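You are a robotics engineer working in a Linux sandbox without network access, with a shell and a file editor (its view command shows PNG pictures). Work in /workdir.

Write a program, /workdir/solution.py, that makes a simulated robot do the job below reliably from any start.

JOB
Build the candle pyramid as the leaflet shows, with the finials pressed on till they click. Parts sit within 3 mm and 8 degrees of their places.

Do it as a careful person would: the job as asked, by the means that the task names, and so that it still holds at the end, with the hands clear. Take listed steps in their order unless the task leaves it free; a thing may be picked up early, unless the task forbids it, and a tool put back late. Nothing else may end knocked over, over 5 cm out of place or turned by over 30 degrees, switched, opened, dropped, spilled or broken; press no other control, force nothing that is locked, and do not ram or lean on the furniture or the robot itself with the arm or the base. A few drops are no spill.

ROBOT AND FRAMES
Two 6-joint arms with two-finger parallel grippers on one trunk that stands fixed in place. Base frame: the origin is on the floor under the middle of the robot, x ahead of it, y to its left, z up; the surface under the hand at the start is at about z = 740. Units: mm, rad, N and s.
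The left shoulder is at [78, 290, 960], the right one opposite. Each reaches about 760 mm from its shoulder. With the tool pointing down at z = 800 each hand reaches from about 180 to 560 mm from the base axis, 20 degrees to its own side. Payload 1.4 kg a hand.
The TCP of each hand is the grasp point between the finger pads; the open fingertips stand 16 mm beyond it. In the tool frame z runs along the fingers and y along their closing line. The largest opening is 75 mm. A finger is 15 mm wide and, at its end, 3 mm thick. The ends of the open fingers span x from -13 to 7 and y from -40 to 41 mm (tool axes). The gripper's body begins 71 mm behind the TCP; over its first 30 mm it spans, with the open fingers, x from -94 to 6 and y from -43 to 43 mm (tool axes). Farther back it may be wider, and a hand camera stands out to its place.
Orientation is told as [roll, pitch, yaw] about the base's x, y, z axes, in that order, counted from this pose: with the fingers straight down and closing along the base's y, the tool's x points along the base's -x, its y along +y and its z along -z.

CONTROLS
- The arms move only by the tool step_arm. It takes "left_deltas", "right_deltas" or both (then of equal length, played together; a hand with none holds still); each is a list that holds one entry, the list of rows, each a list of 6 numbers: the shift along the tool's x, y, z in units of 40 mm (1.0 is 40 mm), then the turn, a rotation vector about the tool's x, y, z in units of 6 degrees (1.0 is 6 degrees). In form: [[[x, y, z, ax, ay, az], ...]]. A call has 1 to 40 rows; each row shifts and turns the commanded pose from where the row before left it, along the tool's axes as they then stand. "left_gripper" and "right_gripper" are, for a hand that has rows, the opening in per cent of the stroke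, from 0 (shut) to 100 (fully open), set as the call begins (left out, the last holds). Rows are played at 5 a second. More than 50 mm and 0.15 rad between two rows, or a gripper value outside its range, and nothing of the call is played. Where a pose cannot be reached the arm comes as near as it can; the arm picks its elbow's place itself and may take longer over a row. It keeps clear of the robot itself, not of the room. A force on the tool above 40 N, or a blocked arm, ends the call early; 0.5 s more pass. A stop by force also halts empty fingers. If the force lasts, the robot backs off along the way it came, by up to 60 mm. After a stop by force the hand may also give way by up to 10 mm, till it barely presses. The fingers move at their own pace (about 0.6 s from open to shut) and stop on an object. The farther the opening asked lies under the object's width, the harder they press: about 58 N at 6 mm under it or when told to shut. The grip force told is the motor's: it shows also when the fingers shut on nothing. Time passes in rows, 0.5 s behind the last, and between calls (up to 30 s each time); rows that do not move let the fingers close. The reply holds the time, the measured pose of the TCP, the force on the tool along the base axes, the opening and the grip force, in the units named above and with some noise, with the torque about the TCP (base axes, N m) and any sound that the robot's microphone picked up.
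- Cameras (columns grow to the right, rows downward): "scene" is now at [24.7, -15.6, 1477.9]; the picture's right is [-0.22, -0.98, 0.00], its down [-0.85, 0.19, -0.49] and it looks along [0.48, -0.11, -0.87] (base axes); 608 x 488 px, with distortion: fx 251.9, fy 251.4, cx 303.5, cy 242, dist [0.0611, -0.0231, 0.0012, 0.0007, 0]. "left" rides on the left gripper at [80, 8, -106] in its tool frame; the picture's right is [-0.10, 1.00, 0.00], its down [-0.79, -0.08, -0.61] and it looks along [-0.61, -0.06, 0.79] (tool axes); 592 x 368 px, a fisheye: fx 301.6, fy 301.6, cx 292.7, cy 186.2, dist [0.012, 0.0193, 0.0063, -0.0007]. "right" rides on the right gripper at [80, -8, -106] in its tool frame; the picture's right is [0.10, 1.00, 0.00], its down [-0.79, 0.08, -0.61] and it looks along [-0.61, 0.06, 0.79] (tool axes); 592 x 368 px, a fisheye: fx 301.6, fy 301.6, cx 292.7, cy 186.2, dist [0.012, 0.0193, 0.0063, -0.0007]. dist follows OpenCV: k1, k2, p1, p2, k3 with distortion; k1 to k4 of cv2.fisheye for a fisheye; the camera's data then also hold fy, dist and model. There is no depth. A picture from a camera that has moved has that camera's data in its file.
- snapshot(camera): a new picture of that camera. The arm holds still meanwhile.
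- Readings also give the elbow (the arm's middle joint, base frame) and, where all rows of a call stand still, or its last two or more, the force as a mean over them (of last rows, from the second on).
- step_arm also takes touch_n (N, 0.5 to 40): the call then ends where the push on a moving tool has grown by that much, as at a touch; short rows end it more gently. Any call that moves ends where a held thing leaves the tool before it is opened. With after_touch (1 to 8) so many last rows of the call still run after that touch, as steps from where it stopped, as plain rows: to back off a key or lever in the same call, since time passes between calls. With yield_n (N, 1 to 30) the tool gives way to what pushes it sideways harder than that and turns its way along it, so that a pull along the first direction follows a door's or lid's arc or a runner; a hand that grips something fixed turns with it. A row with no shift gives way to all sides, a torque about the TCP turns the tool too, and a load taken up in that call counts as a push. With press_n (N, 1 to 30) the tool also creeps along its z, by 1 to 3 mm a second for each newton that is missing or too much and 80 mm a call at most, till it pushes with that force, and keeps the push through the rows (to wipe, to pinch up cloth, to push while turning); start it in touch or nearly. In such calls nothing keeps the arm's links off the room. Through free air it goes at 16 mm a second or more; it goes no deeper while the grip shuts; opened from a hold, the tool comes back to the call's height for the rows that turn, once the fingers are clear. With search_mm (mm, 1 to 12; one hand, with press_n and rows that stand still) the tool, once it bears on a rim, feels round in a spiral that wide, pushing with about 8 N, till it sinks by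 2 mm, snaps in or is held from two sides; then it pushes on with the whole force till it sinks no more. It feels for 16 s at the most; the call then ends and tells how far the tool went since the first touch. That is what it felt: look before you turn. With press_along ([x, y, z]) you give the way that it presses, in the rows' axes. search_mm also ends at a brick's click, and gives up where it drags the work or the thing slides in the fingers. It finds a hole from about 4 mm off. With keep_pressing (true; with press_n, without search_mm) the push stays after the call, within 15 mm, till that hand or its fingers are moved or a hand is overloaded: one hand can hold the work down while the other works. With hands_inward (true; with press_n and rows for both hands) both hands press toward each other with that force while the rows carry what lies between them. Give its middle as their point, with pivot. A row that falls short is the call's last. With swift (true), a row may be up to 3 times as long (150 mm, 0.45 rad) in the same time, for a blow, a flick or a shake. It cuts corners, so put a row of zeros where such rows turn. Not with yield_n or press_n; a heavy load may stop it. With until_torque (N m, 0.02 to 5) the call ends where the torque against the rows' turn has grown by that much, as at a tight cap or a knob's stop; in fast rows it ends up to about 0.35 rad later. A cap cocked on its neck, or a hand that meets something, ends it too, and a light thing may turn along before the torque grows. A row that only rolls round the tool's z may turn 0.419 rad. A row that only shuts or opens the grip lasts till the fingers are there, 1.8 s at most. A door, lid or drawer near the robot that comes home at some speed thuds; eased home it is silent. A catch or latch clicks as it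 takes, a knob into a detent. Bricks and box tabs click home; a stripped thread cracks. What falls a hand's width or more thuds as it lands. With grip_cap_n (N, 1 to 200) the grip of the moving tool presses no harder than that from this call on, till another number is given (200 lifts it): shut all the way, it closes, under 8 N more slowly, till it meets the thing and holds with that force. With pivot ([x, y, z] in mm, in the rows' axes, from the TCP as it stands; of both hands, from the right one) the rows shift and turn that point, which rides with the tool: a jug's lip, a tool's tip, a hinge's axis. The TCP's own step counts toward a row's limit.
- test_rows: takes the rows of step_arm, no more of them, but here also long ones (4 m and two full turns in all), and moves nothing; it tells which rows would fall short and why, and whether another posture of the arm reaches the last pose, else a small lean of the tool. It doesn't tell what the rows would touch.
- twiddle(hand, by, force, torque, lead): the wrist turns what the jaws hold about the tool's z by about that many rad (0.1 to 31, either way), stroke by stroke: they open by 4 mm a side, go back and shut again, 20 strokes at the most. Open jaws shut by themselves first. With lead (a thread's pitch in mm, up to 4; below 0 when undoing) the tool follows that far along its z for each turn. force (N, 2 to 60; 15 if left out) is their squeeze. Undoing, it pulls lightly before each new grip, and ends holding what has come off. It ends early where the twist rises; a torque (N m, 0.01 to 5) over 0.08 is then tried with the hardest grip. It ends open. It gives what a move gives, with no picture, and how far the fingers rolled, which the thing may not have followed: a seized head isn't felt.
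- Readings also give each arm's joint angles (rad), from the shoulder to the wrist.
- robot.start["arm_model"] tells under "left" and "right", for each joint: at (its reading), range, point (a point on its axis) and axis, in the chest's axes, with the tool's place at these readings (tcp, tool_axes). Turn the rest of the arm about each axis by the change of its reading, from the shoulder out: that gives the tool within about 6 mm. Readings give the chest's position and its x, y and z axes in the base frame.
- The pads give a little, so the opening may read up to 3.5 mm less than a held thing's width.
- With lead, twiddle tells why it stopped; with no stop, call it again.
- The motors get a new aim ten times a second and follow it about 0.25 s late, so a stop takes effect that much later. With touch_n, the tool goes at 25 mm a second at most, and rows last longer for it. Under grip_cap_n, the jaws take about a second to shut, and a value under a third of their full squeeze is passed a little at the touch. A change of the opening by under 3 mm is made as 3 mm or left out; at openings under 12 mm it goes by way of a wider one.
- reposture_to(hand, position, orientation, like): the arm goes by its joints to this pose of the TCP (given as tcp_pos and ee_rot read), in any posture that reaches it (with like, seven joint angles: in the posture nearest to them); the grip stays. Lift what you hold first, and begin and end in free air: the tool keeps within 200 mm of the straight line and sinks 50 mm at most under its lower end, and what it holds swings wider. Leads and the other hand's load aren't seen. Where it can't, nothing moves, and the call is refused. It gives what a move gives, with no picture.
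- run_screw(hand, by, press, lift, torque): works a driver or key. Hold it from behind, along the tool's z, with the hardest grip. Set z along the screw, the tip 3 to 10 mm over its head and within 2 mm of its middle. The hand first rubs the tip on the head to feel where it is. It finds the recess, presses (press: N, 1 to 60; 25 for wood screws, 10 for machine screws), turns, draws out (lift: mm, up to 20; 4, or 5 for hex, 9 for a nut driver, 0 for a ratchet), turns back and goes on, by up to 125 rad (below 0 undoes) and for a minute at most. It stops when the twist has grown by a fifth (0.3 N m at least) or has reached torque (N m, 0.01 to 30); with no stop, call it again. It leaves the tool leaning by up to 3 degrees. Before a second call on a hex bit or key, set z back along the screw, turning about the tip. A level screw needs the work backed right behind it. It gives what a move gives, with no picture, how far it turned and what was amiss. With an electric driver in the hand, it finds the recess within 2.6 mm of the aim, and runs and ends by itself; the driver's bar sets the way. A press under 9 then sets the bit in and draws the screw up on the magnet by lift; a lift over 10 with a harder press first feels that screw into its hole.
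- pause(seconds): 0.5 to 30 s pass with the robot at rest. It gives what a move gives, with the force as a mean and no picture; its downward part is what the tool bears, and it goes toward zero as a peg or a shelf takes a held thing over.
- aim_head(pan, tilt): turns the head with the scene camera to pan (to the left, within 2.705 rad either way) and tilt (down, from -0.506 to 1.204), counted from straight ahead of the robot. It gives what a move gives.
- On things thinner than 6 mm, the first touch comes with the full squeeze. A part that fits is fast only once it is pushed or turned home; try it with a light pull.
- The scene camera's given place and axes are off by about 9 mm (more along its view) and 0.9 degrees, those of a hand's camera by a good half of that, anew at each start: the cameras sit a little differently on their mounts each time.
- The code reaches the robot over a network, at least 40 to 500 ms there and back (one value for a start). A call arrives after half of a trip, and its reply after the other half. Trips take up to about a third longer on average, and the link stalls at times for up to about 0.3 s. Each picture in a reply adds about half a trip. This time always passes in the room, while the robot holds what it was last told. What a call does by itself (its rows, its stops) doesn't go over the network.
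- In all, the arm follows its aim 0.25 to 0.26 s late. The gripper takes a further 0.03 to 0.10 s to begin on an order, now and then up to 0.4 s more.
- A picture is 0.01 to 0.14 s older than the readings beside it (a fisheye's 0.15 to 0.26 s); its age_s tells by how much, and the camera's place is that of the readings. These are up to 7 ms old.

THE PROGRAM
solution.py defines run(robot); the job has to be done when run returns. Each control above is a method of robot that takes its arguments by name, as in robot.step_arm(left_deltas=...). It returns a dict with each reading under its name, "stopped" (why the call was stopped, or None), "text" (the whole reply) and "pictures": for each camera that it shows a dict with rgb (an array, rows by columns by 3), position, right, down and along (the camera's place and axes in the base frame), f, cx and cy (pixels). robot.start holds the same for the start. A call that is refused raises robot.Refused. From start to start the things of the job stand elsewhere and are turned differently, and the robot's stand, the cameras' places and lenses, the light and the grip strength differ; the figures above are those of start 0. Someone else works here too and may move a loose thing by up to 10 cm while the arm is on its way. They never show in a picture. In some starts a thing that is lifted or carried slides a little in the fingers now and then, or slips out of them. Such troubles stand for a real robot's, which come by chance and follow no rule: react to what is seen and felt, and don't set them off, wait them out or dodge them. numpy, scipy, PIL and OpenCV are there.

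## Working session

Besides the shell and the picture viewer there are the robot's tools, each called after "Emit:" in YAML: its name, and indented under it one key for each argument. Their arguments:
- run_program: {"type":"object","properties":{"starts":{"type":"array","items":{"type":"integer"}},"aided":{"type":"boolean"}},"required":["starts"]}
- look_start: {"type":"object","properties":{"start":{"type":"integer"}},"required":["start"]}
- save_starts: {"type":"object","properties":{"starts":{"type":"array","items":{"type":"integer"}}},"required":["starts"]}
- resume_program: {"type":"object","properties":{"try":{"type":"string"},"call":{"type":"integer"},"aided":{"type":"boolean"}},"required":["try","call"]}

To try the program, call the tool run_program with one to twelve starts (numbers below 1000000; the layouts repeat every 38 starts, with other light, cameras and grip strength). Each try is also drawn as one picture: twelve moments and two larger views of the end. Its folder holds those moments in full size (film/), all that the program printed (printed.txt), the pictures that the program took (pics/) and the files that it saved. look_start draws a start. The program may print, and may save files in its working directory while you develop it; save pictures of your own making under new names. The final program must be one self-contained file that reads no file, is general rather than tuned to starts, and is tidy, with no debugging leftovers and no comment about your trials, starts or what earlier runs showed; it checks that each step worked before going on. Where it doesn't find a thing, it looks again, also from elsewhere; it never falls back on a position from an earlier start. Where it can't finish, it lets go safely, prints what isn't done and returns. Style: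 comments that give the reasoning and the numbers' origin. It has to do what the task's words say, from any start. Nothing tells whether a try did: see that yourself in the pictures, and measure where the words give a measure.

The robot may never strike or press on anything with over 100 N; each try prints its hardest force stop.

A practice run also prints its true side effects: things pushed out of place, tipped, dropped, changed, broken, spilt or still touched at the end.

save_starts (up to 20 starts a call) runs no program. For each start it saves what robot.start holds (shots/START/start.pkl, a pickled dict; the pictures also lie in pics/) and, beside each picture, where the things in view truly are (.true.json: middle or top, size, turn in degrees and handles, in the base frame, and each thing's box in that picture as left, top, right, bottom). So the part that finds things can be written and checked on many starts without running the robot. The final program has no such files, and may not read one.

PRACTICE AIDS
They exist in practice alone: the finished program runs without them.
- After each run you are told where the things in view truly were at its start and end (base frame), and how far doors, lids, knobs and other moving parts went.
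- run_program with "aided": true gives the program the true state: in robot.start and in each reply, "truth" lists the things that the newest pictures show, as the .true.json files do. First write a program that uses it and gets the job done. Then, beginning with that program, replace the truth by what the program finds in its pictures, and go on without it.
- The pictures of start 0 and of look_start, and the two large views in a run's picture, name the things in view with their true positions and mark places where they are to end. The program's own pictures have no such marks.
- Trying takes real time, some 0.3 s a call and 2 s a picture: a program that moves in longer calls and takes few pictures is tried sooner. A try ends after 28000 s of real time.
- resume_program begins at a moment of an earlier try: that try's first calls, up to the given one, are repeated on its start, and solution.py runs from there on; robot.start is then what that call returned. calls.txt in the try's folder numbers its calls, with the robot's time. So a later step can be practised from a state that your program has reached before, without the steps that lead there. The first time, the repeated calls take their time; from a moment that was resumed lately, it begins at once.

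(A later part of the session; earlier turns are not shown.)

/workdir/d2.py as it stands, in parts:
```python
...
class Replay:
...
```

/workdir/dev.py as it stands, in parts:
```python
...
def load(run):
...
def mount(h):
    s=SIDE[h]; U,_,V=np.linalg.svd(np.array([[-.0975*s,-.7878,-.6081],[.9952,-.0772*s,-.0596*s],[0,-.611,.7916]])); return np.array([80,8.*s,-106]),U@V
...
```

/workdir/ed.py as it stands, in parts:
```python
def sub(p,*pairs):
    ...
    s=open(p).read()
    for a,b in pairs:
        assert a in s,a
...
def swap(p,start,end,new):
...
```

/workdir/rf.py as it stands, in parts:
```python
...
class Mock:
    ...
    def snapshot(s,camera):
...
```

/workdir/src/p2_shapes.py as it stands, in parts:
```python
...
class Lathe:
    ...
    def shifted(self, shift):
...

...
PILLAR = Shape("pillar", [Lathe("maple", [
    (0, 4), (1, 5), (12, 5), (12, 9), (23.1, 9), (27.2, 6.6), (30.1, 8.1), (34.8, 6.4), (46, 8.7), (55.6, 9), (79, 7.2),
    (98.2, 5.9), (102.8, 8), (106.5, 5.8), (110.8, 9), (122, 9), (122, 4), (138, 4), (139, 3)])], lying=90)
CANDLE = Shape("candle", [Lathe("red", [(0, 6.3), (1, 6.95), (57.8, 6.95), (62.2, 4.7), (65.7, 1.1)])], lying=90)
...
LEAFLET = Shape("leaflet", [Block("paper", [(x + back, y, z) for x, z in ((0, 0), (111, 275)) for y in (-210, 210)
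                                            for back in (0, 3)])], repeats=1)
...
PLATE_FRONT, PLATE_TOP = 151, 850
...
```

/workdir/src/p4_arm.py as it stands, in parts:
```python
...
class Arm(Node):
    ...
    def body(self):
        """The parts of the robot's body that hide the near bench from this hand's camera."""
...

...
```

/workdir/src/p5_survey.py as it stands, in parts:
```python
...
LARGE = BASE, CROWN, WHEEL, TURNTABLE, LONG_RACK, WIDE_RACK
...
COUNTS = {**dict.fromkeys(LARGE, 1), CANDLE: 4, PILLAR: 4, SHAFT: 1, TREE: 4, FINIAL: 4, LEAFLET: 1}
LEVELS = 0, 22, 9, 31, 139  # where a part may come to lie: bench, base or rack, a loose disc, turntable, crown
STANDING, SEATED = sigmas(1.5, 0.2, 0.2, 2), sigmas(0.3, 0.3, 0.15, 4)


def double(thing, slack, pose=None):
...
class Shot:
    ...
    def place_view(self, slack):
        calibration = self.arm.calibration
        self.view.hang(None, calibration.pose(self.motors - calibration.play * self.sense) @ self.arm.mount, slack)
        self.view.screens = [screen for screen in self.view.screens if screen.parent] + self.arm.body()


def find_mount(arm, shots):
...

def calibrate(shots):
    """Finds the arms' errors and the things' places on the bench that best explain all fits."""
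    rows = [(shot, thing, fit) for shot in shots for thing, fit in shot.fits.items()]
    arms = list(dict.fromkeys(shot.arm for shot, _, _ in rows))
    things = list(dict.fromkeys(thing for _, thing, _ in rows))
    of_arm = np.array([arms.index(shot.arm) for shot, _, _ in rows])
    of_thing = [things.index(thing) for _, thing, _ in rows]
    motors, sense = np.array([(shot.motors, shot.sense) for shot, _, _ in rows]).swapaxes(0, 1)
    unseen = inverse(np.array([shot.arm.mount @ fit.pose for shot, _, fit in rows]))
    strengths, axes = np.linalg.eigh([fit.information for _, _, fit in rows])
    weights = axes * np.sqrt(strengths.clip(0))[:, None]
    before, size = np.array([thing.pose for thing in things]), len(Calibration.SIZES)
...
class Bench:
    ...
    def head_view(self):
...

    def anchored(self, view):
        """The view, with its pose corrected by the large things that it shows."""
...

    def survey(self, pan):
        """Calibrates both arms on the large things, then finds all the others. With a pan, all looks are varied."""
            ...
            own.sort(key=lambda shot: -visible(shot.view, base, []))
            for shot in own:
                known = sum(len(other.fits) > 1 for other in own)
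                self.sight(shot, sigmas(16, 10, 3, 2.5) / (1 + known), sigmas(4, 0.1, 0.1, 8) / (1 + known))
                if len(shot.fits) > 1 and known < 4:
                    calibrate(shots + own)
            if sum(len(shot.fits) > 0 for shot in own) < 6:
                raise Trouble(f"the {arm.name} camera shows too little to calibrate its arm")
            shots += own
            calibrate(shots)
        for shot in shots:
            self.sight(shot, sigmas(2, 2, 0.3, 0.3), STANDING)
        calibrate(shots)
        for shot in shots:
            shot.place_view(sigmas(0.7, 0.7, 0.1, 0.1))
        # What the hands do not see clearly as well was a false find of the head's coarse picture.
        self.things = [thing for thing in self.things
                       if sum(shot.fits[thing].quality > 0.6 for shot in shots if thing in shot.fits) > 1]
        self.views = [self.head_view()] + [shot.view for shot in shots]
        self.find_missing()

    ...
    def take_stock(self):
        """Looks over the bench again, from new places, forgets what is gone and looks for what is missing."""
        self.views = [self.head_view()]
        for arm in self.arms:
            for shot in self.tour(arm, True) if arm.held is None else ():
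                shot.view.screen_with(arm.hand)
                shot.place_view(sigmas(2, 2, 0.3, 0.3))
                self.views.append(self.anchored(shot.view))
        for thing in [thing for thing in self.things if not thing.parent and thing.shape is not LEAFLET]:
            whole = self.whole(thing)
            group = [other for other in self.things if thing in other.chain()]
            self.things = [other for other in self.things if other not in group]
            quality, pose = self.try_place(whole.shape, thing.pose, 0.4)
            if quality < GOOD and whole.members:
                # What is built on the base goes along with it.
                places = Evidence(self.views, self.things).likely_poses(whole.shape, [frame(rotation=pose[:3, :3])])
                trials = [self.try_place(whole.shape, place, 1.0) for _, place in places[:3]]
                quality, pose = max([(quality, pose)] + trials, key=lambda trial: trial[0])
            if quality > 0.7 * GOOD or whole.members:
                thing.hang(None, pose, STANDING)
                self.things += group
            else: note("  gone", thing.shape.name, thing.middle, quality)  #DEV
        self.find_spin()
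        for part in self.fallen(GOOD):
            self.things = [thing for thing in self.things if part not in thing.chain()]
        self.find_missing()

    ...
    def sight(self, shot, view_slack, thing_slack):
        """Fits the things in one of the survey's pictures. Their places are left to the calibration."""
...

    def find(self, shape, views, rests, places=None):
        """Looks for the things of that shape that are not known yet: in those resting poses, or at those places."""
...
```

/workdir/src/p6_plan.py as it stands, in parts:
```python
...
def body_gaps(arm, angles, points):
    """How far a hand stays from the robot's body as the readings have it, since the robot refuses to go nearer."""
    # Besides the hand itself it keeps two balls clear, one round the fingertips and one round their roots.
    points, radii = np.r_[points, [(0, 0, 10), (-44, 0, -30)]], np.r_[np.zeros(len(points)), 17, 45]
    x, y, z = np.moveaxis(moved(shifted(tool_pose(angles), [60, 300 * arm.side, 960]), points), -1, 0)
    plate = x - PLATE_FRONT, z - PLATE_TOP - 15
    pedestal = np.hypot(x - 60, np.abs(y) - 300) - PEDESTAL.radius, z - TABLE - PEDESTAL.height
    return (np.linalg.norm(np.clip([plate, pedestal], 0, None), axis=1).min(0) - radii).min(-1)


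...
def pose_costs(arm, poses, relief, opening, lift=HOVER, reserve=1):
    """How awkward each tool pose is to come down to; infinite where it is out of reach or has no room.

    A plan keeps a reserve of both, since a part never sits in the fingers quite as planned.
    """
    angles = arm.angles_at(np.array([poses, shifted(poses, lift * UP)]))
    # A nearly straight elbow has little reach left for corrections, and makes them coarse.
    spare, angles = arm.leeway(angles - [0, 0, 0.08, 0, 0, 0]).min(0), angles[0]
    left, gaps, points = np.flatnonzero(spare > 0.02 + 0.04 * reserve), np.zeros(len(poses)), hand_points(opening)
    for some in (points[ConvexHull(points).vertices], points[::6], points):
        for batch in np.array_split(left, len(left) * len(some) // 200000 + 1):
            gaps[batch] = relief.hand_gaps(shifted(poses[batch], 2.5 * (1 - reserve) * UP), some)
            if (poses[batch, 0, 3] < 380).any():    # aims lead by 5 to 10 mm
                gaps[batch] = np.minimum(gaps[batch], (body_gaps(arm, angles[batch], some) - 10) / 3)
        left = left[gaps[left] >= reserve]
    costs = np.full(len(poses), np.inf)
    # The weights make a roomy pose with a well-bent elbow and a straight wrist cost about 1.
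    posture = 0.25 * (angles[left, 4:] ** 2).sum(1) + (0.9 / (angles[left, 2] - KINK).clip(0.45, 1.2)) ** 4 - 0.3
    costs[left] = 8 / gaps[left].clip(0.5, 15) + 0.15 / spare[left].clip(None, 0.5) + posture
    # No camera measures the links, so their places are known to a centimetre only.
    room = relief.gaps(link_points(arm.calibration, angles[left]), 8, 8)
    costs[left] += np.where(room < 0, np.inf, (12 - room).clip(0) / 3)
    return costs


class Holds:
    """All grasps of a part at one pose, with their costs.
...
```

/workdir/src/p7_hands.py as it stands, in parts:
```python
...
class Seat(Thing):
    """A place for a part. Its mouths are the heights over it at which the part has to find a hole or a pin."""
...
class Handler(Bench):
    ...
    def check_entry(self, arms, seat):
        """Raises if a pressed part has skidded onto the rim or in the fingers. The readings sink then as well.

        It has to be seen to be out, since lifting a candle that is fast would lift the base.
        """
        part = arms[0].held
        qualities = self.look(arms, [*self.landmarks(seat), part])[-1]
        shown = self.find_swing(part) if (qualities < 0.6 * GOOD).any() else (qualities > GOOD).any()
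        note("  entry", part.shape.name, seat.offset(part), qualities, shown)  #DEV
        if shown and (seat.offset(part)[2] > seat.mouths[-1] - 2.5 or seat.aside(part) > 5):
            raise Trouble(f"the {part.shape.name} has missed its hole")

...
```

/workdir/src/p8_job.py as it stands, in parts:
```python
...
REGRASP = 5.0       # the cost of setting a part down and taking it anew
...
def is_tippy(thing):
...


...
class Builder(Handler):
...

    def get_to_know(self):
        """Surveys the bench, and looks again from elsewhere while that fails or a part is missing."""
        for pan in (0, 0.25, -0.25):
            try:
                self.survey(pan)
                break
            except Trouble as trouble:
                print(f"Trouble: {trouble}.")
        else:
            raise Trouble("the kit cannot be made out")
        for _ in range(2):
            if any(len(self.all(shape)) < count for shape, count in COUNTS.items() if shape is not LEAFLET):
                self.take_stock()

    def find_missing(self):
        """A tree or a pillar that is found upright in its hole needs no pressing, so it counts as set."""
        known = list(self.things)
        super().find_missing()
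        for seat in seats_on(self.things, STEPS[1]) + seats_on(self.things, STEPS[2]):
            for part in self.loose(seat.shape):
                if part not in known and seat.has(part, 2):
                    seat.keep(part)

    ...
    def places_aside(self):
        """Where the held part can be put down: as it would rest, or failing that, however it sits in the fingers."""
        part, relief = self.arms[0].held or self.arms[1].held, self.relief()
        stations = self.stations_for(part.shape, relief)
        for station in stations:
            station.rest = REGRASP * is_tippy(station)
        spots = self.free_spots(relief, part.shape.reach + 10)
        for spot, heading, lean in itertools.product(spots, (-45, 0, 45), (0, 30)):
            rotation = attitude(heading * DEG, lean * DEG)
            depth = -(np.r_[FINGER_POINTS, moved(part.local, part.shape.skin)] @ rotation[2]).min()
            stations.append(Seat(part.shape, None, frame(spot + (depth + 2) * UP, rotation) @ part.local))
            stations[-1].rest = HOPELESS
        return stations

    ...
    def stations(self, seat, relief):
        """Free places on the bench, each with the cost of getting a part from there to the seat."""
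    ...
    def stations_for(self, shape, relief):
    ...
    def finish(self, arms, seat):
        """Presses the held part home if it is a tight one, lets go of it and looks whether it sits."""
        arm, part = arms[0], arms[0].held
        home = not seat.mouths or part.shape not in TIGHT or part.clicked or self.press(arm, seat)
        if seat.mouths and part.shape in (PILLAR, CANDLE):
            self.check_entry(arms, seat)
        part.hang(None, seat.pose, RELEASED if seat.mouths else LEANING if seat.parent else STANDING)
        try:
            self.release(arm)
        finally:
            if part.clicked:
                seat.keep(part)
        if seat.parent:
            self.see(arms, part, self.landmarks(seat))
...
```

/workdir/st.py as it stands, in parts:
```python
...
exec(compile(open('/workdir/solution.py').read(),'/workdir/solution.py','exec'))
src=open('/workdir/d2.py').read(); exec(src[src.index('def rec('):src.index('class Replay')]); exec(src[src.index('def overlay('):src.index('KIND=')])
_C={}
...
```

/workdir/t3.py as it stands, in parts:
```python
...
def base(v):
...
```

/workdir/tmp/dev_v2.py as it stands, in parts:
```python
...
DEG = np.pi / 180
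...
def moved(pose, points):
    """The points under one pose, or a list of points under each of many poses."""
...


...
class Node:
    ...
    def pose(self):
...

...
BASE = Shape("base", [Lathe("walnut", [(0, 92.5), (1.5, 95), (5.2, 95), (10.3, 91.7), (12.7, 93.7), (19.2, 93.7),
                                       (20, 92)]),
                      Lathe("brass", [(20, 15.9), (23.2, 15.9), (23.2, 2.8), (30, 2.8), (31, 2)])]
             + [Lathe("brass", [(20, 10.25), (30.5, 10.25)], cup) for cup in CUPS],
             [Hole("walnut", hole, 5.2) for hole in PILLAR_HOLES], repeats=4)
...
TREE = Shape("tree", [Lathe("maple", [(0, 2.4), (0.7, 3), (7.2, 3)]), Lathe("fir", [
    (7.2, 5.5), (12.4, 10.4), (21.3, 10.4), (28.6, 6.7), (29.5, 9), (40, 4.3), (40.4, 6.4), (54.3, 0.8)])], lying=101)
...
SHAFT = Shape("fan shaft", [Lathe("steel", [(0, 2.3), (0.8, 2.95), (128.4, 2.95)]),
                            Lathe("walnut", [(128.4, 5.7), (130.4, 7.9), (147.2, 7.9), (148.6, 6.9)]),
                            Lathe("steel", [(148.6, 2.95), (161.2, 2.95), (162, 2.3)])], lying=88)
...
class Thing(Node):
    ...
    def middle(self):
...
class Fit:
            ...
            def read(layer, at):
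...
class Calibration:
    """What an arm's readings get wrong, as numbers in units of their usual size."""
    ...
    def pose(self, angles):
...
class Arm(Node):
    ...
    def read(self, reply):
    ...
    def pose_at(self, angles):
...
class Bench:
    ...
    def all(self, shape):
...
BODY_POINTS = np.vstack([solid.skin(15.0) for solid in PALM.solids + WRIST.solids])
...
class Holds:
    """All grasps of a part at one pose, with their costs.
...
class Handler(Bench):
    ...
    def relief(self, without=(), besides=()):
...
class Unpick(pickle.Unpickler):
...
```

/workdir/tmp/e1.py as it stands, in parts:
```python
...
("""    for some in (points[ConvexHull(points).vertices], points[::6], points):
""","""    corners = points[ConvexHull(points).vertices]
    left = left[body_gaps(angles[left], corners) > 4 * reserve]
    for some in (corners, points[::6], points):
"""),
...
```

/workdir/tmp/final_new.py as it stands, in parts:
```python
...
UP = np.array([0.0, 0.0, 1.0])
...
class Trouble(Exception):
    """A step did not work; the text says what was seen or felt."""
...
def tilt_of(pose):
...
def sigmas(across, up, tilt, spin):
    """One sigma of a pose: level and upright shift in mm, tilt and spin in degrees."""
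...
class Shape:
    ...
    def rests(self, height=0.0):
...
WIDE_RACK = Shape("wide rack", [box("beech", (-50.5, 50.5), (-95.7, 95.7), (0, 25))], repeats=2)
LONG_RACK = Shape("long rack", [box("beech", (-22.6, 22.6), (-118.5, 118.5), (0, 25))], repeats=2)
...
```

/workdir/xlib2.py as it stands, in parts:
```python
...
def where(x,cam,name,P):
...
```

View /workdir/tmp/a.png

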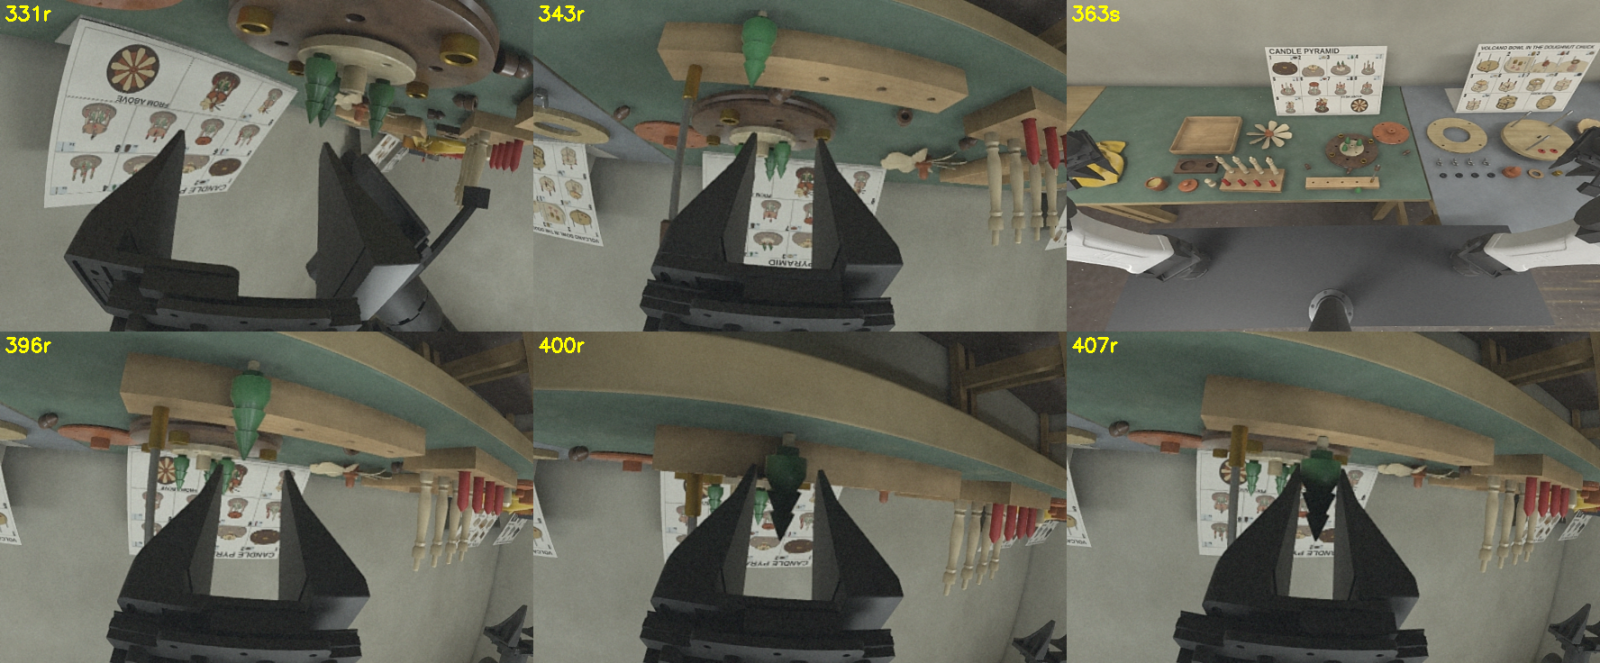

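```bash
cd /workdir && cat > solution.py <<'E'
def run(robot):
    s=robot.start
    print([l for l in s['text'].split('\n') if not l.startswith(('left','chest','head'))])
    robot.aim_head(pan=-0.5,tilt=1.2)
    for c in ('right','scene','left'):
        r=robot.snapshot(camera=c)
E
grep -n "PLATE\|PEDESTAL" src/p2_shapes.py; grep -n -A12 "^PALM\|^WRIST" src/p2_shapes.py | head -40
```

```text
252:PLATE_FRONT, PLATE_TOP = 151, 850
253:PEDESTAL = Shape("pedestal", [Lathe("hand", [(0, 62), (245, 62)])])
254:PLATE = Shape("piece of plate", [box("hand", (0, PLATE_FRONT + 6), (-50, 50), (0, PLATE_TOP + 6 - TABLE))])
245:PALM = Shape("palm", [box("hand", (-97, 9), (-48, 48), (-90, -61))])
246-# What a hand's own camera does not see: the gripper's end block and motor, the camera and its stalk.
247:WRIST = Shape("wrist", [box("hand", (-97, -72), (-30, 30), (-110, -90)),
248-                        Lathe("hand", [(-200, 31), (-90, 31)], (-44, 0)),
249-                        box("hand", (74, 100), (-21, 21), (-131, -105)),
250-                        box("hand", (-15, 74), (-16, 16), (-131, -115))])
251-# The robot's own plate, and the pedestal on it that an arm stands on.
252-PLATE_FRONT, PLATE_TOP = 151, 850
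253-PEDESTAL = Shape("pedestal", [Lathe("hand", [(0, 62), (245, 62)])])
254-PLATE = Shape("piece of plate", [box("hand", (0, PLATE_FRONT + 6), (-50, 50), (0, PLATE_TOP + 6 - TABLE))])
255-
256-
257-class Thing(Node):
258-    members = ()    # the things that it stands for, if it is an assembly
259-    foot = None     # where it sits on its parent, once it is part of the pyramid
```

Emit:
resume_program:
  try: "055_start2022"
  call: 313
  aided: true

```text
start 2022: the program ran to its end; ended at 704 s after 4 calls; force stops 1, the hardest at 56 N; side effects: none; picture: runs/057_start2022/film.png
truly, at the start (base frame, mm): pyramid base middle [545.0, 10.0, 755.0], turned -90.0 degrees; maple turntable middle [481.0, -190.0, 753.0], turned -85.0 degrees; cherry crown middle [634.0, -235.0, 752.0], turned -109.0 degrees; fan shaft middle [358.0, -134.0, 825.0], turned -90.0 degrees; vane wheel middle [622.0, 227.0, 763.0], turned -95.0 degrees; maple pillar middle [408.0, 320.0, 822.0], turned -93.0 degrees; turned tree middle [307.0, -22.0, 767.0], turned 74.0 degrees; red candle middle [354.0, 323.0, 780.0], turned -93.0 degrees; maple pillar middle [405.0, 272.0, 822.0], turned -93.0 degrees; turned tree middle [417.0, -101.0, 767.0], turned 111.0 degrees; red candle middle [352.0, 275.0, 780.0], turned -93.0 degrees; maple pillar middle [403.0, 224.0, 822.0], turned -93.0 degrees; turned tree middle [321.0, -89.0, 767.0], turned -30.0 degrees; red candle middle [349.0, 227.0, 780.0], turned -93.0 degrees; maple pillar middle [401.0, 176.0, 822.0], turned -93.0 degrees; turned tree middle [371.0, -307.0, 767.0], turned -177.0 degrees
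truly, at the end (base frame, mm): pyramid base middle [528.0, -79.0, 755.0], turned -62.0 degrees; maple turntable middle [527.0, -79.0, 776.0], turned -61.0 degrees; cherry crown middle [634.0, -235.0, 752.0], turned -109.0 degrees; fan shaft middle [358.0, -134.0, 825.0], turned -90.0 degrees; vane wheel middle [622.0, 227.0, 763.0], turned -95.0 degrees; maple pillar middle [408.0, 320.0, 822.0], turned -93.0 degrees; turned tree middle [542.0, -105.0, 791.0], turned 6.0 degrees; red candle middle [354.0, 323.0, 780.0], turned -93.0 degrees; maple pillar middle [405.0, 272.0, 822.0], turned -93.0 degrees; turned tree middle [513.0, -53.0, 791.0], turned 162.0 degrees; red candle middle [352.0, 275.0, 780.0], turned -93.0 degrees; maple pillar middle [403.0, 224.0, 822.0], turned -93.0 degrees; turned tree middle [321.0, -89.0, 767.0], turned -30.0 degrees; red candle middle [349.0, 227.0, 780.0], turned -93.0 degrees; maple pillar middle [401.0, 176.0, 822.0], turned -93.0 degrees; turned tree middle [553.0, -64.0, 791.0], turned -148.0 degrees
['time_s: 701.7', 'right_tcp_pos: [325.0, -84.0, 847.6]', 'right_ee_rot: [-0.127, -0.829, 0.377]', 'right_wrist_force: [-0.2, -0.5, 3.2]', 'right_ft_torque: [-0.11, 1.28, 0.07]', 'right_opening: 32.1', 'right_finger_force: 0.0', 'right_joint angles: [0.864, 0.061, 0.0, 2.524, -0.162, 2.042, 0.363]', 'right_elbow: [83.0, -273.0, 1223.9]', "right joints allow a turn about the tool's z of: [1.745, -2.618]", 'stops so far: 1, the hardest at 56 N', "stopped in row 13 (right hand): the force on the tool passed its limit at 56 N (the readings are from after the stop) (hand on the robot's body); the commanded pose is now the measured one"]
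```

```bash
cd /workdir; ls runs/057_start2022/pics; python - <<'E'
import cv2,glob,numpy as np
ims=[cv2.imread(f) for f in sorted(glob.glob('/workdir/runs/057_start2022/pics/*.png'))[-3:]]
ims=[cv2.resize((255*(i/255.)**.6).astype(np.uint8),None,fx=640/i.shape[0],fy=640/i.shape[0],interpolation=cv2.INTER_CUBIC) for i in ims[1:]]
cv2.imwrite('/workdir/tmp/a.png',np.hstack(ims))
E
cat tmp/rf2015.out tmp/rf2022.out; grep -E "entry|push|swing|seen|dipped|miss|TROUBLE|DIVERG" runs/rf2015/log.txt | awk '$1>345' | cut -c1-200; tail -12 runs/rf2022/log.txt | cut -c1-200
```

```text
356_right.json
356_right.png
357_scene.json
357_scene.png
358_left.json
358_left.png
diverged at /workdir/runs/055_start2015/pics/130_right.png
diverged at /workdir/runs/055_start2022/pics/111_left.png
  93     settle 1 [-0.25  0.1  -0.81] [-0.03 -0.09  0.  ]
  97   look 6 va75 ba63 arm [-0.1  0.1 -0.3]
  97     settle 1 [-0.27  0.09 -0.41] [-0.02 -0.06 -0.  ]
  97    at grasp [ 0.27 -0.09  0.41]
  97    opening 19.00 20.50 [-31.2  -51.52  70.61]
 105   look 7 cr67 ba67 arm [-0.2 -0.4  2.2]
 105   base now [532.31 -65.67 740.35] 28.63
 105 FETCH turntable for [532.42 -65.76 763.55] cost 1.92
 105   pick [ 432.  -216.   753.4] tilt 0 right 0.94 [ 0.56  0.1  -0.82]
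 105   pin left [0. 0. 0. 0. 0. 0.] None
 105     settle 0 [ 0.69 -0.23  0.55] [0.1  0.06 0.08]
 111 DIVERGED right /workdir/runs/055_start2022/pics/111_left.png
```

View /workdir/tmp/a.png

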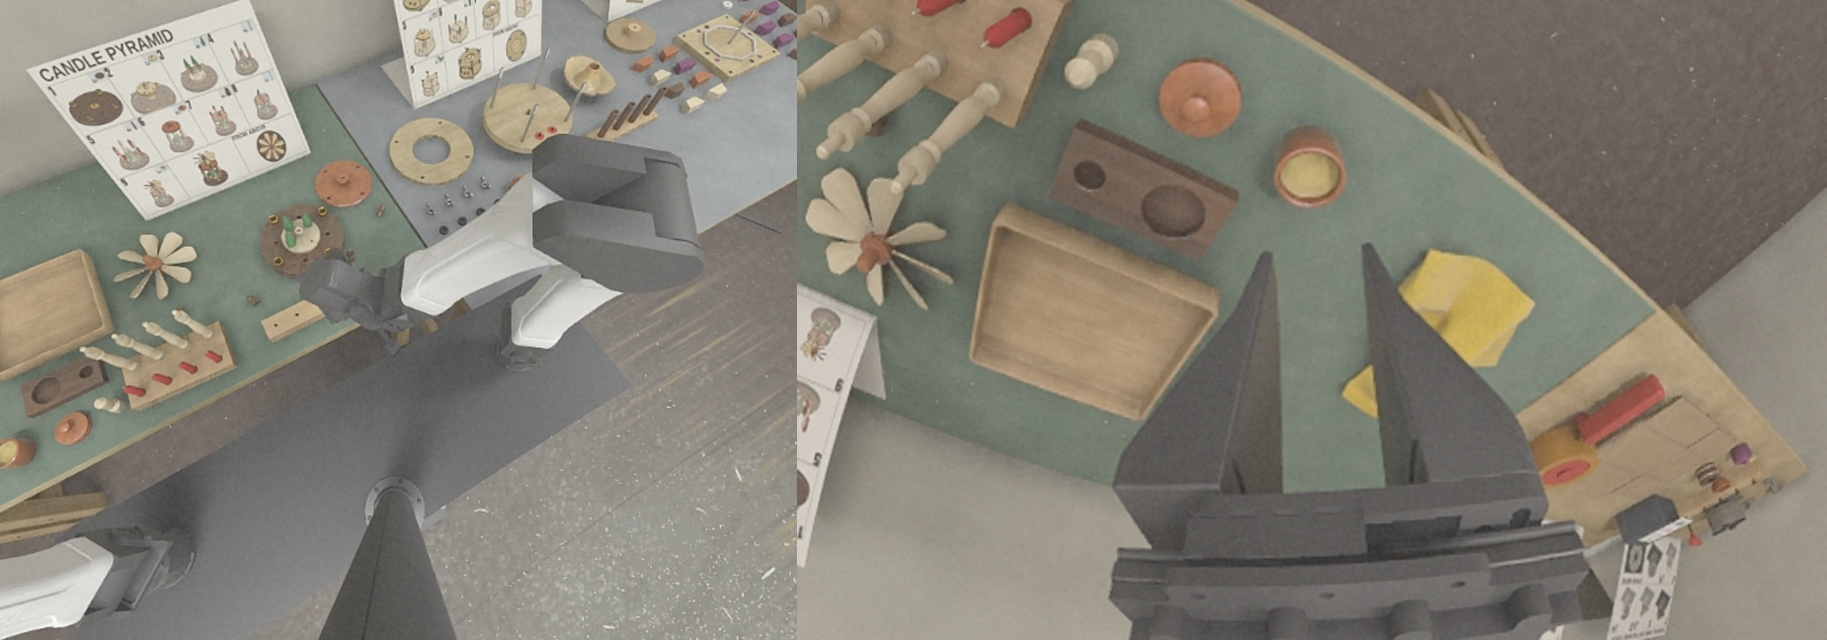

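```bash
cd /workdir && cp tmp/dev_v2.py solution.py && ls runs/rf2022/*.pkl && cat > tmp/q1.py <<'E'
exec(open('/workdir/st.py').read())
b=Unpick(open(glob.glob('/workdir/runs/rf2022/state*.pkl')[0],'rb')).load()
a=b.arms[1]; print(a.calibration.zeros/DEG,a.calibration.root,b.arms[0].calibration.root,a.mount[:3,3])
print([(t.shape.name,t.middle.round()) for t in b.things if t.shape in(BASE,TREE,SHAFT)])
q=np.array([0.864,0.061,2.524,-0.162,2.042-np.pi/2,0.363])
P=a.pose_at(q); print(P[:3,3],P[:3,2]); pts=moved(P,BODY_POINTS); k=np.argsort(pts[:,0])[:5]; print(pts[k],BODY_POINTS[k]); k=np.argsort(pts[:,2])[:3]; print(pts[k],BODY_POINTS[k])
R=Calibration(-1).pose(q); pts=moved(R,BODY_POINTS); k=np.argsort(pts[:,0])[:2]; print('read',pts[k])
t=min(b.all(TREE),key=lambda t:np.linalg.norm(t.middle-[321,-89,767]))
for o in b.all(TREE):
    if o is not t: b.things.remove(o)
H=Holds(b.arms,t,b.relief([t])); c=H.costs.ravel()
for i in np.argsort(c)[:200:8]:
    ch=np.unravel_index(i,H.costs.shape); T=H.tools[ch[1:]]; pts=moved(T,BODY_POINTS); low=pts[pts[:,2]<860]
    print(round(c[i],1),ch[0],T[:3,2],T[:3,3],H.openings[ch[1:]],low[:,0].min().round())
E
python tmp/q1.py; grep -rn "robot's body" runs/*/log.txt | cut -c1-200 | head
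```

```text
runs/rf2022/state57.pkl
[ 1.39 -0.64  3.22 -9.32 -0.72  1.58] [  47.31 -302.96  971.35] [ 72.28 302.48 960.81] [  79.06   -3.   -107.48]
[('base', array([548.,  25., 755.])), ('fan shaft', array([ 366., -126.,  825.])), ('tree', array([312., -13., 767.])), ('tree', array([424., -90., 767.])), ('tree', array([327., -80., 767.])), ('tree', array([ 382., -297.,  767.]))]
[311.42 -66.39 867.82] [ 0.76  0.24 -0.6 ]
[[ 147.6   -93.97  866.6 ]
 [ 147.6   -93.97  866.6 ]
 [ 155.35 -104.21  872.47]
 [ 155.75  -97.84  875.48]
 [ 158.82 -115.69  872.39]] [[ 100.     21.   -131.  ]
 [ 100.     21.   -131.  ]
 [  92.57    9.   -131.  ]
 [  88.86   15.   -131.  ]
 [  92.57   -3.   -131.  ]]
[[ 179.63 -128.06  850.72]
 [ 179.63 -128.06  850.72]
 [ 177.89 -122.32  850.76]] [[ 100.  -21. -105.]
 [ 100.  -21. -105.]
 [ 100.  -15. -105.]]
read [[ 161.54 -108.75  859.85]
 [ 161.54 -108.75  859.85]]
3.2 1 [ 0.71 -0.   -0.71] [320.08 -80.19 771.16] 32.0 157.0
4.1 0 [ 0.41 -0.71 -0.57] [324.73 -75.9  789.77] 24.0 224.0
4.2 0 [ 0.41 -0.5  -0.77] [324.71 -77.2  791.66] 24.0 206.0
4.2 0 [ 0.12 -0.7  -0.71] [326.45 -75.98 791.14] 24.0 267.0
4.3 1 [ 0.55 -0.32 -0.77] [320.49 -76.31 780.66] 29.0 171.0
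4.4 1 [-0.    0.08 -1.  ] [327.18 -80.68 791.56] 24.0 279.0
4.4 1 [ 0.77 -0.   -0.64] [317.95 -80.19 770.54] 32.0 153.0
4.5 0 [ 0.24 -0.67 -0.71] [324.29 -72.18 791.14] 24.0 249.0
4.5 0 [ 0.37 -0.44 -0.82] [324.97 -77.51 792.03] 24.0 208.0
4.6 0 [ 0.22 -0.61 -0.76] [325.87 -76.53 791.65] 24.0 251.0
4.6 1 [ 0.01  0.08 -1.  ] [327.09 -80.67 791.56] 24.0 277.0
4.6 1 [ 0.71 -0.   -0.71] [322.91 -80.2  771.16] 32.0 160.0
4.7 1 [-0.03 -0.17 -0.98] [327.48 -78.45 791.51] 24.0 281.0
4.7 0 [ 0.37 -0.44 -0.82] [323.5  -75.75 792.03] 24.0 207.0
4.7 1 [-0.03 -0.08 -1.  ] [327.54 -79.18 791.33] 24.0 281.0
4.8 1 [ 0.01  0.08 -1.  ] [327.03 -81.02 791.57] 24.0 277.0
4.9 1 [ 0.81  0.14 -0.58] [319.08 -81.62 769.79] 32.0 153.0
4.9 1 [-0.05  0.25 -0.97] [327.45 -81.69 792.25] 24.0 279.0
5.0 1 [ 0.04 -0.26 -0.97] [326.91 -78.63 791.57] 24.0 260.0
5.0 0 [ 0.15 -0.85 -0.5 ] [326.28 -75.04 788.91] 24.0 265.0
5.0 1 [ 0.61 -0.36 -0.71] [319.82 -75.93 780.15] 29.0 168.0
5.1 0 [ 0.25  0.04 -0.97] [324.1  -80.72 780.58] 29.0 201.0
5.1 1 [ 0.63 -0.11 -0.77] [320.82 -79.08 771.67] 32.0 159.0
5.1 1 [ 0.66 -0.39 -0.64] [319.21 -75.57 779.53] 29.0 166.0
5.2 0 [ 0.16  0.06 -0.99] [326.2  -80.51 791.52] 24.0 208.0
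runs/035_start41/log.txt:673:1169  HEARD None None row 10: the arm would meet the robot's body; short by 7.0 mm and 0.0 rad)
runs/035_start41/log.txt:678:1174  HEARD None None row 13: the arm would meet the robot's body; short by 3.0 mm and 0.0 rad)
runs/035_start41/log.txt:683:1179  HEARD None None row 14: the arm would meet the robot's body; short by 10.0 mm and 0.0 rad)
runs/035_start5/log.txt:101: 174  HEARD None None row 2: the arm would meet the robot's body; short by 4.0 mm and 0.017 rad)
runs/035_start56/log.txt:408: 653  HEARD None None row 8: the arm would meet the robot's body; short by 4.0 mm and 0.017 rad)
runs/036_start14/log.txt:510: 781  HEARD None None row 13: the arm would meet the robot's body; short by 9.0 mm and 0.035 rad)
runs/036_start14/log.txt:544: 836  HEARD None None row 14: the arm would meet the robot's body; short by 6.0 mm and 0.017 rad)
runs/036_start19/log.txt:564: 867  HEARD None None row 10: the arm would meet the robot's body; short by 6.0 mm and 0.0 rad)
runs/036_start19/log.txt:569: 871  HEARD None None row 8: the arm would meet the robot's body; short by 6.0 mm and 0.0 rad)
runs/036_start19/log.txt:574: 877  HEARD None None row 9: the arm would meet the robot's body; short by 10.0 mm and 0.0 rad)
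```

```bash
cd /workdir && cat ed.py; cat > tmp/q2.py <<'E'
exec(open('/workdir/d2.py').read())
note=lambda *a: print(*a) if a[0].strip()=='find' and 'rack' in a[1] else None
class Done(Exception): pass
def fm(s): raise Done
Builder.find_missing=fm
b=Builder(Replay(sys.argv[1]))
try: b.survey(0)
except Done: pass
b.things=[t for t in b.things if t.shape not in (LONG_RACK,WIDE_RACK)]
t0=time.time()
for s in (LONG_RACK,WIDE_RACK): b.find(s,b.views,s.rests())
print(time.time()-t0)
E
(python tmp/q2.py 056_start2037 > tmp/o1.txt 2>&1 &); python tmp/q2.py 056_start2025; sleep 3; cat tmp/o1.txt; echo; grep -h "find wide rack\|find long rack" runs/0[34]*/log.txt | awk '$1<10{split($5,a,"[/@]"); split($8,b,"[/@]"); printf "%s %.2f\n",$3,a[1]+a[2]-b[1]-b[2]}' | sort -k1,1 -k2,2n | awk '{c[$1]++; if(c[$1]<=14) printf "%s:%s ",$1,$2} END{print c["wide"]}'; for w in base crown turntable "vane wheel"; do grep -h "find $w" runs/0[34]*/log.txt | sed 's/vane wheel/wheel/' | awk '$1<10{split($4,a,"[/@]"); split($7,b,"[/@]"); printf "%s %.2f\n",$3,a[1]+a[2]-b[1]-b[2]}' | sort -k2,2n | head -4 | tr '\n' ' '; done
```

```text
def sub(p,*pairs):
    p='/workdir/src/'+[f for f in __import__('os').listdir('/workdir/src') if f.startswith(p)][0] if '/' not in p else p
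    s=open(p).read()
    for a,b in pairs:
        assert a in s,a
        s=s.replace(a,b)
    open(p,'w').write(s)
def swap(p,start,end,new):
    p='/workdir/src/'+[f for f in __import__('os').listdir('/workdir/src') if f.startswith(p)][0]
    s=open(p).read(); a=s.index(start); b=s.index(end,a) if end else len(s)
    open(p,'w').write(s[:a]+new+s[b:])
  find long rack 0.94/0.81@[407, -38, 752] 0.50/0.51@[761, 466, 753]
  find wide rack 0.85/0.63@[428, 232, 752] 0.44/0.57@[474, 193, 753]
  find long rack 0.95/0.83@[399, 13, 752] 0.46/0.49@[671, 575, 753]
  find wide rack 0.64/0.60@[706, 501, 753] 0.62/0.59@[426, 294, 752]
  find long rack 0.91/0.79@[405, 7, 752] 0.57/0.45@[405, 77, 753]
  find wide rack 0.80/0.51@[432, 293, 753] 0.27/0.46@[640, -376, 752]
2.570002794265747

long:0.07 long:0.08 long:0.12 long:0.13 long:0.13 long:0.13 long:0.14 long:0.14 long:0.15 long:0.15 long:0.16 long:0.17 long:0.17 long:0.18 wide:0.00 wide:0.02 wide:0.03 wide:0.04 wide:0.08 wide:0.09 wide:0.09 wide:0.09 wide:0.10 wide:0.10 wide:0.11 wide:0.12 wide:0.12 wide:0.12 87
base 0.30 base 0.30 base 0.30 base 0.31 crown 1.03 crown 1.05 crown 1.05 crown 1.06 turntable 0.51 turntable 0.62 turntable 0.62 turntable 0.62 wheel 0.73 wheel 0.77 wheel 0.79 wheel 0.81 Traceback (most recent call last):
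  File "/workdir/tmp/q2.py", line 7, in <module>
    try: b.survey(0)
         ~~~~~~~~^^^
  File "/workdir/src/p5_survey.py", line 184, in survey
    self.views = [self.head_view()] + [shot.view for shot in shots]
                  ~~~~~~~~~~~~~~^^
  File "/workdir/src/p5_survey.py", line 141, in head_view
    picture = self.picture("scene")
  File "/workdir/src/p5_survey.py", line 138, in picture
    return dict(self.robot.snapshot(camera=camera)["pictures"][camera], bench=self.casts[camera])
                ~~~~~~~~~~~~~~~~~~~~~~~~~~~~~~~~~~~~~~~~~~~~~~^^^^^^^^
KeyError: 'scene'
```

```bash
cd /workdir && cat > tmp/e70.py <<'E'
import sys; sys.path.insert(0,'/workdir')
from ed import *
sub('p5',('''            shots += own
            calibrate(shots)
        for shot in shots:
            self.sight(''','''            shots += own
            calibrate(shots)
        # In the head's one picture a tray can pass for a rack, so the racks are looked for anew in the hands'.
        self.things = [thing for thing in self.things if thing.shape not in (LONG_RACK, WIDE_RACK)]
        for shape in LARGE:
            self.find(shape, [shot.place_view(CALIBRATED) for shot in shots], shape.rests())
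        for shot in shots:
            self.sight('''),
('''        calibrate(shots)
        for shot in shots:
            shot.place_view(sigmas(0.7, 0.7, 0.1, 0.1))
''','''        calibrate(shots)
'''),
('''[self.head_view()] + [shot.view for shot in shots]''','''[self.head_view()] + [shot.place_view(CALIBRATED) for shot in shots]'''),
('''if screen.parent] + self.arm.body()
''','''if screen.parent] + self.arm.body()
        return self.view
'''),
('''                shot.place_view(sigmas(2, 2, 0.3, 0.3))
                self.views.append(self.anchored(shot.view))
''','''                self.views.append(self.anchored(shot.place_view(sigmas(2, 2, 0.3, 0.3))))
'''),
('''sigmas(0.3, 0.3, 0.15, 4)
''','''sigmas(0.3, 0.3, 0.15, 4)
CALIBRATED = sigmas(0.7, 0.7, 0.1, 0.1)     # the place of a picture that the calibration has gone by
'''))

sub('p6',('''    plate = x - PLATE_FRONT, z - PLATE_TOP - 15
''','''    plate = x - PLATE_FRONT, z - PLATE_TOP - 15
'''),
('''    costs[left] += np.where(room < 0, np.inf, (12 - room).clip(0) / 3)
''','''    costs[left] += np.where(room < 0, np.inf, (12 - room).clip(0) / 3)
    # Nor is the edge of the robot's plate measured, which the camera of a forward leaning hand comes near.
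    past_edge = moved(poses[left], corners)[..., ::2] - [PLATE_FRONT, PLATE_TOP]
    costs[left] += (22 - np.linalg.norm(past_edge.clip(0), axis=2).min(1)).clip(0) / 4
'''),
('''    for some in (points[ConvexHull(points).vertices], points[::6], points):
''','''    corners = points[ConvexHull(points).vertices]
    for some in (corners, points[::6], points):
'''))

sub('p7',('''        """Raises if a pressed part has skidded onto the rim or in the fingers. The readings sink then as well.

        It has to be seen to be out, since lifting a candle that is fast would lift the base.''','''        """Raises if a pressed candle has skidded onto the rim or in the fingers. The readings sink then as well.

        It has to be seen to be out, since lifting one that is fast would lift the base.'''))
sub('p8',('''        if seat.mouths and part.shape in (PILLAR, CANDLE):
            self.check_entry''','''        if seat.mouths and part.shape is CANDLE:
            self.check_entry'''))
swap('p8','    def get_to_know(self):','    def find_missing(self):','''    def get_to_know(self):
        """Surveys the bench, and looks again from elsewhere while that fails or a part is missing."""
        for pan in (0, 0.25, -0.25):
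            try:
                self.survey(pan)
                if not self.has_kit():
                    self.take_stock()
            except Trouble as trouble:
                print(f"Trouble: {trouble}.")
                self.things = []
            if self.has_kit():
                return
        if not self.things:
            raise Trouble("the kit cannot be made out")

    def has_kit(self):
        return all(len(self.all(shape)) == count for shape, count in COUNTS.items() if shape is not LEAFLET)

''')
sub('p8',('''        stations = self.stations_for(part.shape, relief)
        for station in stations:
            station.rest = REGRASP * is_tippy(station)
''','''        stations = self.stations_for(part.shape, relief)
        for station in list(stations):
            station.rest = is_tippy(station) * REGRASP * part.shape.height / TREE.height
            if tilt_of(station.pose):
                # The fingertips may reach the bench first. A short drop is better than toppling and rolling away.
                stations.append(Seat(part.shape, None, shifted(station.pose, 6 * UP)))
                stations[-1].rest = 1.5 * REGRASP
'''))
E
python tmp/e70.py; grep -n "def rests" -A14 src/p2_shapes.py; grep -n "^SHAFT\|^PILLAR \|^FINIAL" -A4 src/p2_shapes.py; cat src/p9_run.py; grep -l RAKE runs/*/log.txt
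```

```text
183:    def rests(self, height=0.0):
184-        return [self.resting(0, height)] + [self.resting(self.lying, height)] * (self.lying > 0)
185-
186-
187-def four(radius, degrees, height=0.0):
188-    return level((degrees + 90 * np.arange(4)) * DEG) * radius + UP * height
189-
190-
191-def vane(angle):
192-    outline = [(17, 5.3), (71.4, 17.2), (84.8, 10.1)]
193-    corners = np.array([(x, side * y, z) for x, y in outline for side in (-1, 1) for z in (-1, 1)])
194-    return Block("maple", moved(frame(UP * 14.2, turn_z(angle) @ turn_x(30 * DEG)), corners))
195-
196-
197-# The parts were measured by fitting these outlines to many close pictures, and with the gripper.
212:PILLAR = Shape("pillar", [Lathe("maple", [
213-    (0, 4), (1, 5), (12, 5), (12, 9), (23.1, 9), (27.2, 6.6), (30.1, 8.1), (34.8, 6.4), (46, 8.7), (55.6, 9), (79, 7.2),
214-    (98.2, 5.9), (102.8, 8), (106.5, 5.8), (110.8, 9), (122, 9), (122, 4), (138, 4), (139, 3)])], lying=90)
215-CANDLE = Shape("candle", [Lathe("red", [(0, 6.3), (1, 6.95), (57.8, 6.95), (62.2, 4.7), (65.7, 1.1)])], lying=90)
216-TREE = Shape("tree", [Lathe("maple", [(0, 2.4), (0.7, 3), (7.2, 3)]), Lathe("fir", [
--
218:FINIAL = Shape("finial", [Lathe("walnut", [
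219-    (0, 8.8), (10.6, 8.8), (13.5, 5.5), (17.4, 7.7), (21.8, 7.9), (26.7, 5.1), (30.8, 1.2)])], lying=95)
220:SHAFT = Shape("fan shaft", [Lathe("steel", [(0, 2.3), (0.8, 2.95), (128.4, 2.95)]),
221-                            Lathe("walnut", [(128.4, 5.7), (130.4, 7.9), (147.2, 7.9), (148.6, 6.9)]),
222-                            Lathe("steel", [(148.6, 2.95), (161.2, 2.95), (162, 2.3)])], lying=88)
223-WIDE_RACK = Shape("wide rack", [box("beech", (-50.5, 50.5), (-95.7, 95.7), (0, 25))], repeats=2)
224-LONG_RACK = Shape("long rack", [box("beech", (-22.6, 22.6), (-118.5, 118.5), (0, 25))], repeats=2)
def run(robot):
    """Builds the pyramid. If that fails, it puts down what it holds, parks the arms and says what is missing."""
    builder = Builder(robot)
    try:
        builder.build()
        print("The pyramid is built.")
    except (Trouble, robot.Refused) as trouble:
        print(f"Giving up: {trouble}.")
        for _ in range(3):
            with contextlib.suppress(Trouble, robot.Refused):
                builder.back_off(True)
        for shape, *_ in STEPS:
            missing = COUNTS[shape] - sum(part.foot is not None for part in builder.all(shape))
            if missing:
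                print(f"Not done: {missing} x {shape.name}.")
runs/039_start24/log.txt
runs/041_start11/log.txt
runs/041_start24/log.txt
runs/041_start33/log.txt
runs/044_start100/log.txt
runs/044_start75/log.txt
runs/044_start84/log.txt
runs/046_start116/log.txt
```

```bash
cd /workdir && ls && wc -l src/* && grep -n "def " src/p8* | head -80
```

```text
a1.py
a2.py
a3.py
a4.py
a4b.py
a5.py
a6.py
all4.sh
cam.py
d2.py
dev.py
ed.py
exp.py
exp_job.py
fin.py
fm.py
ins.py
kin.py
kin_test.py
lay.py
lg.sh
lk.py
lk2.py
mall.sh
mk.sh
mock.py
mock2.py
mock_more.py
mp.py
opt.py
pics
pv.py
rf.py
rp.py
rs.py
runs
shots
solution.py
src
st.py
start0
synth.py
t1.py
t10.py
t11.py
t12.py
t2.py
t3.py
t4.py
t5.py
t6.py
t7.py
t8.py
t9.py
tmp
tr.py
xlib.py
xlib2.py
    43 src/dev_job.py
    16 src/dev_rec.py
   167 src/p1_frames.py
   289 src/p2_shapes.py
   353 src/p3_vision.py
   385 src/p4_arm.py
   353 src/p5_survey.py
   273 src/p6_plan.py
   432 src/p7_hands.py
   555 src/p8_job.py
    15 src/p9_run.py
  2881 total
21:def seats_on(things, step):
27:def pyramid_on(base, steps):
35:def is_tippy(thing):
39:def carried(things, way):
43:def swept(parts, base, way):
54:    def build(self):
63:    def advance(self, thorough):
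81:    def heed_pops(self):
90:    def prepare(self, number):
101:    def get_to_know(self):
116:    def has_kit(self):
119:    def find_missing(self):
128:    def persist(self):
139:    def recover(self, changed, afresh):
159:    def back_off(self, emptied):
168:    def places_aside(self):
186:    def open_seats(self, step):
191:    def loose(self, shape):
194:    def pick_cost(self, part, relief):
197:    def set_base(self, number):
216:    def plan_base(self, group, parts, number):
224:        def cost(way, limit):
238:    def shift_rack(self, part):
246:            def cost(way, limit):
253:    def square_turntable(self, within):
257:        def cost(way, limit):
269:    def plan_slide(self, group, handles, shifts, spins, cost, movable=()):
295:    def drag(self, group, way, arm, tool, opening):
314:    def foresee(self, base, number, without=(), besides=()):
320:    def hardest_seat(self, base, now, limit):
331:    def clear_behind(self, now):
341:    def move_aside(self, part, base):
355:    def rake_in(self, finial, seat):
387:    def strokes_for(self, finial):
396:        def cost_at(goal):
412:    def fill(self, seat):
443:    def stations(self, seat, relief):
459:    def stations_for(self, shape, relief):
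468:    def free_spots(self, relief, radius):
484:    def best_pick(self, parts, places, detour=0.0):
494:    def fetch(self, part, holds, choice):
503:    def best_place(self, places):
515:    def deliver(self, places):
524:    def finish(self, arms, seat):
```

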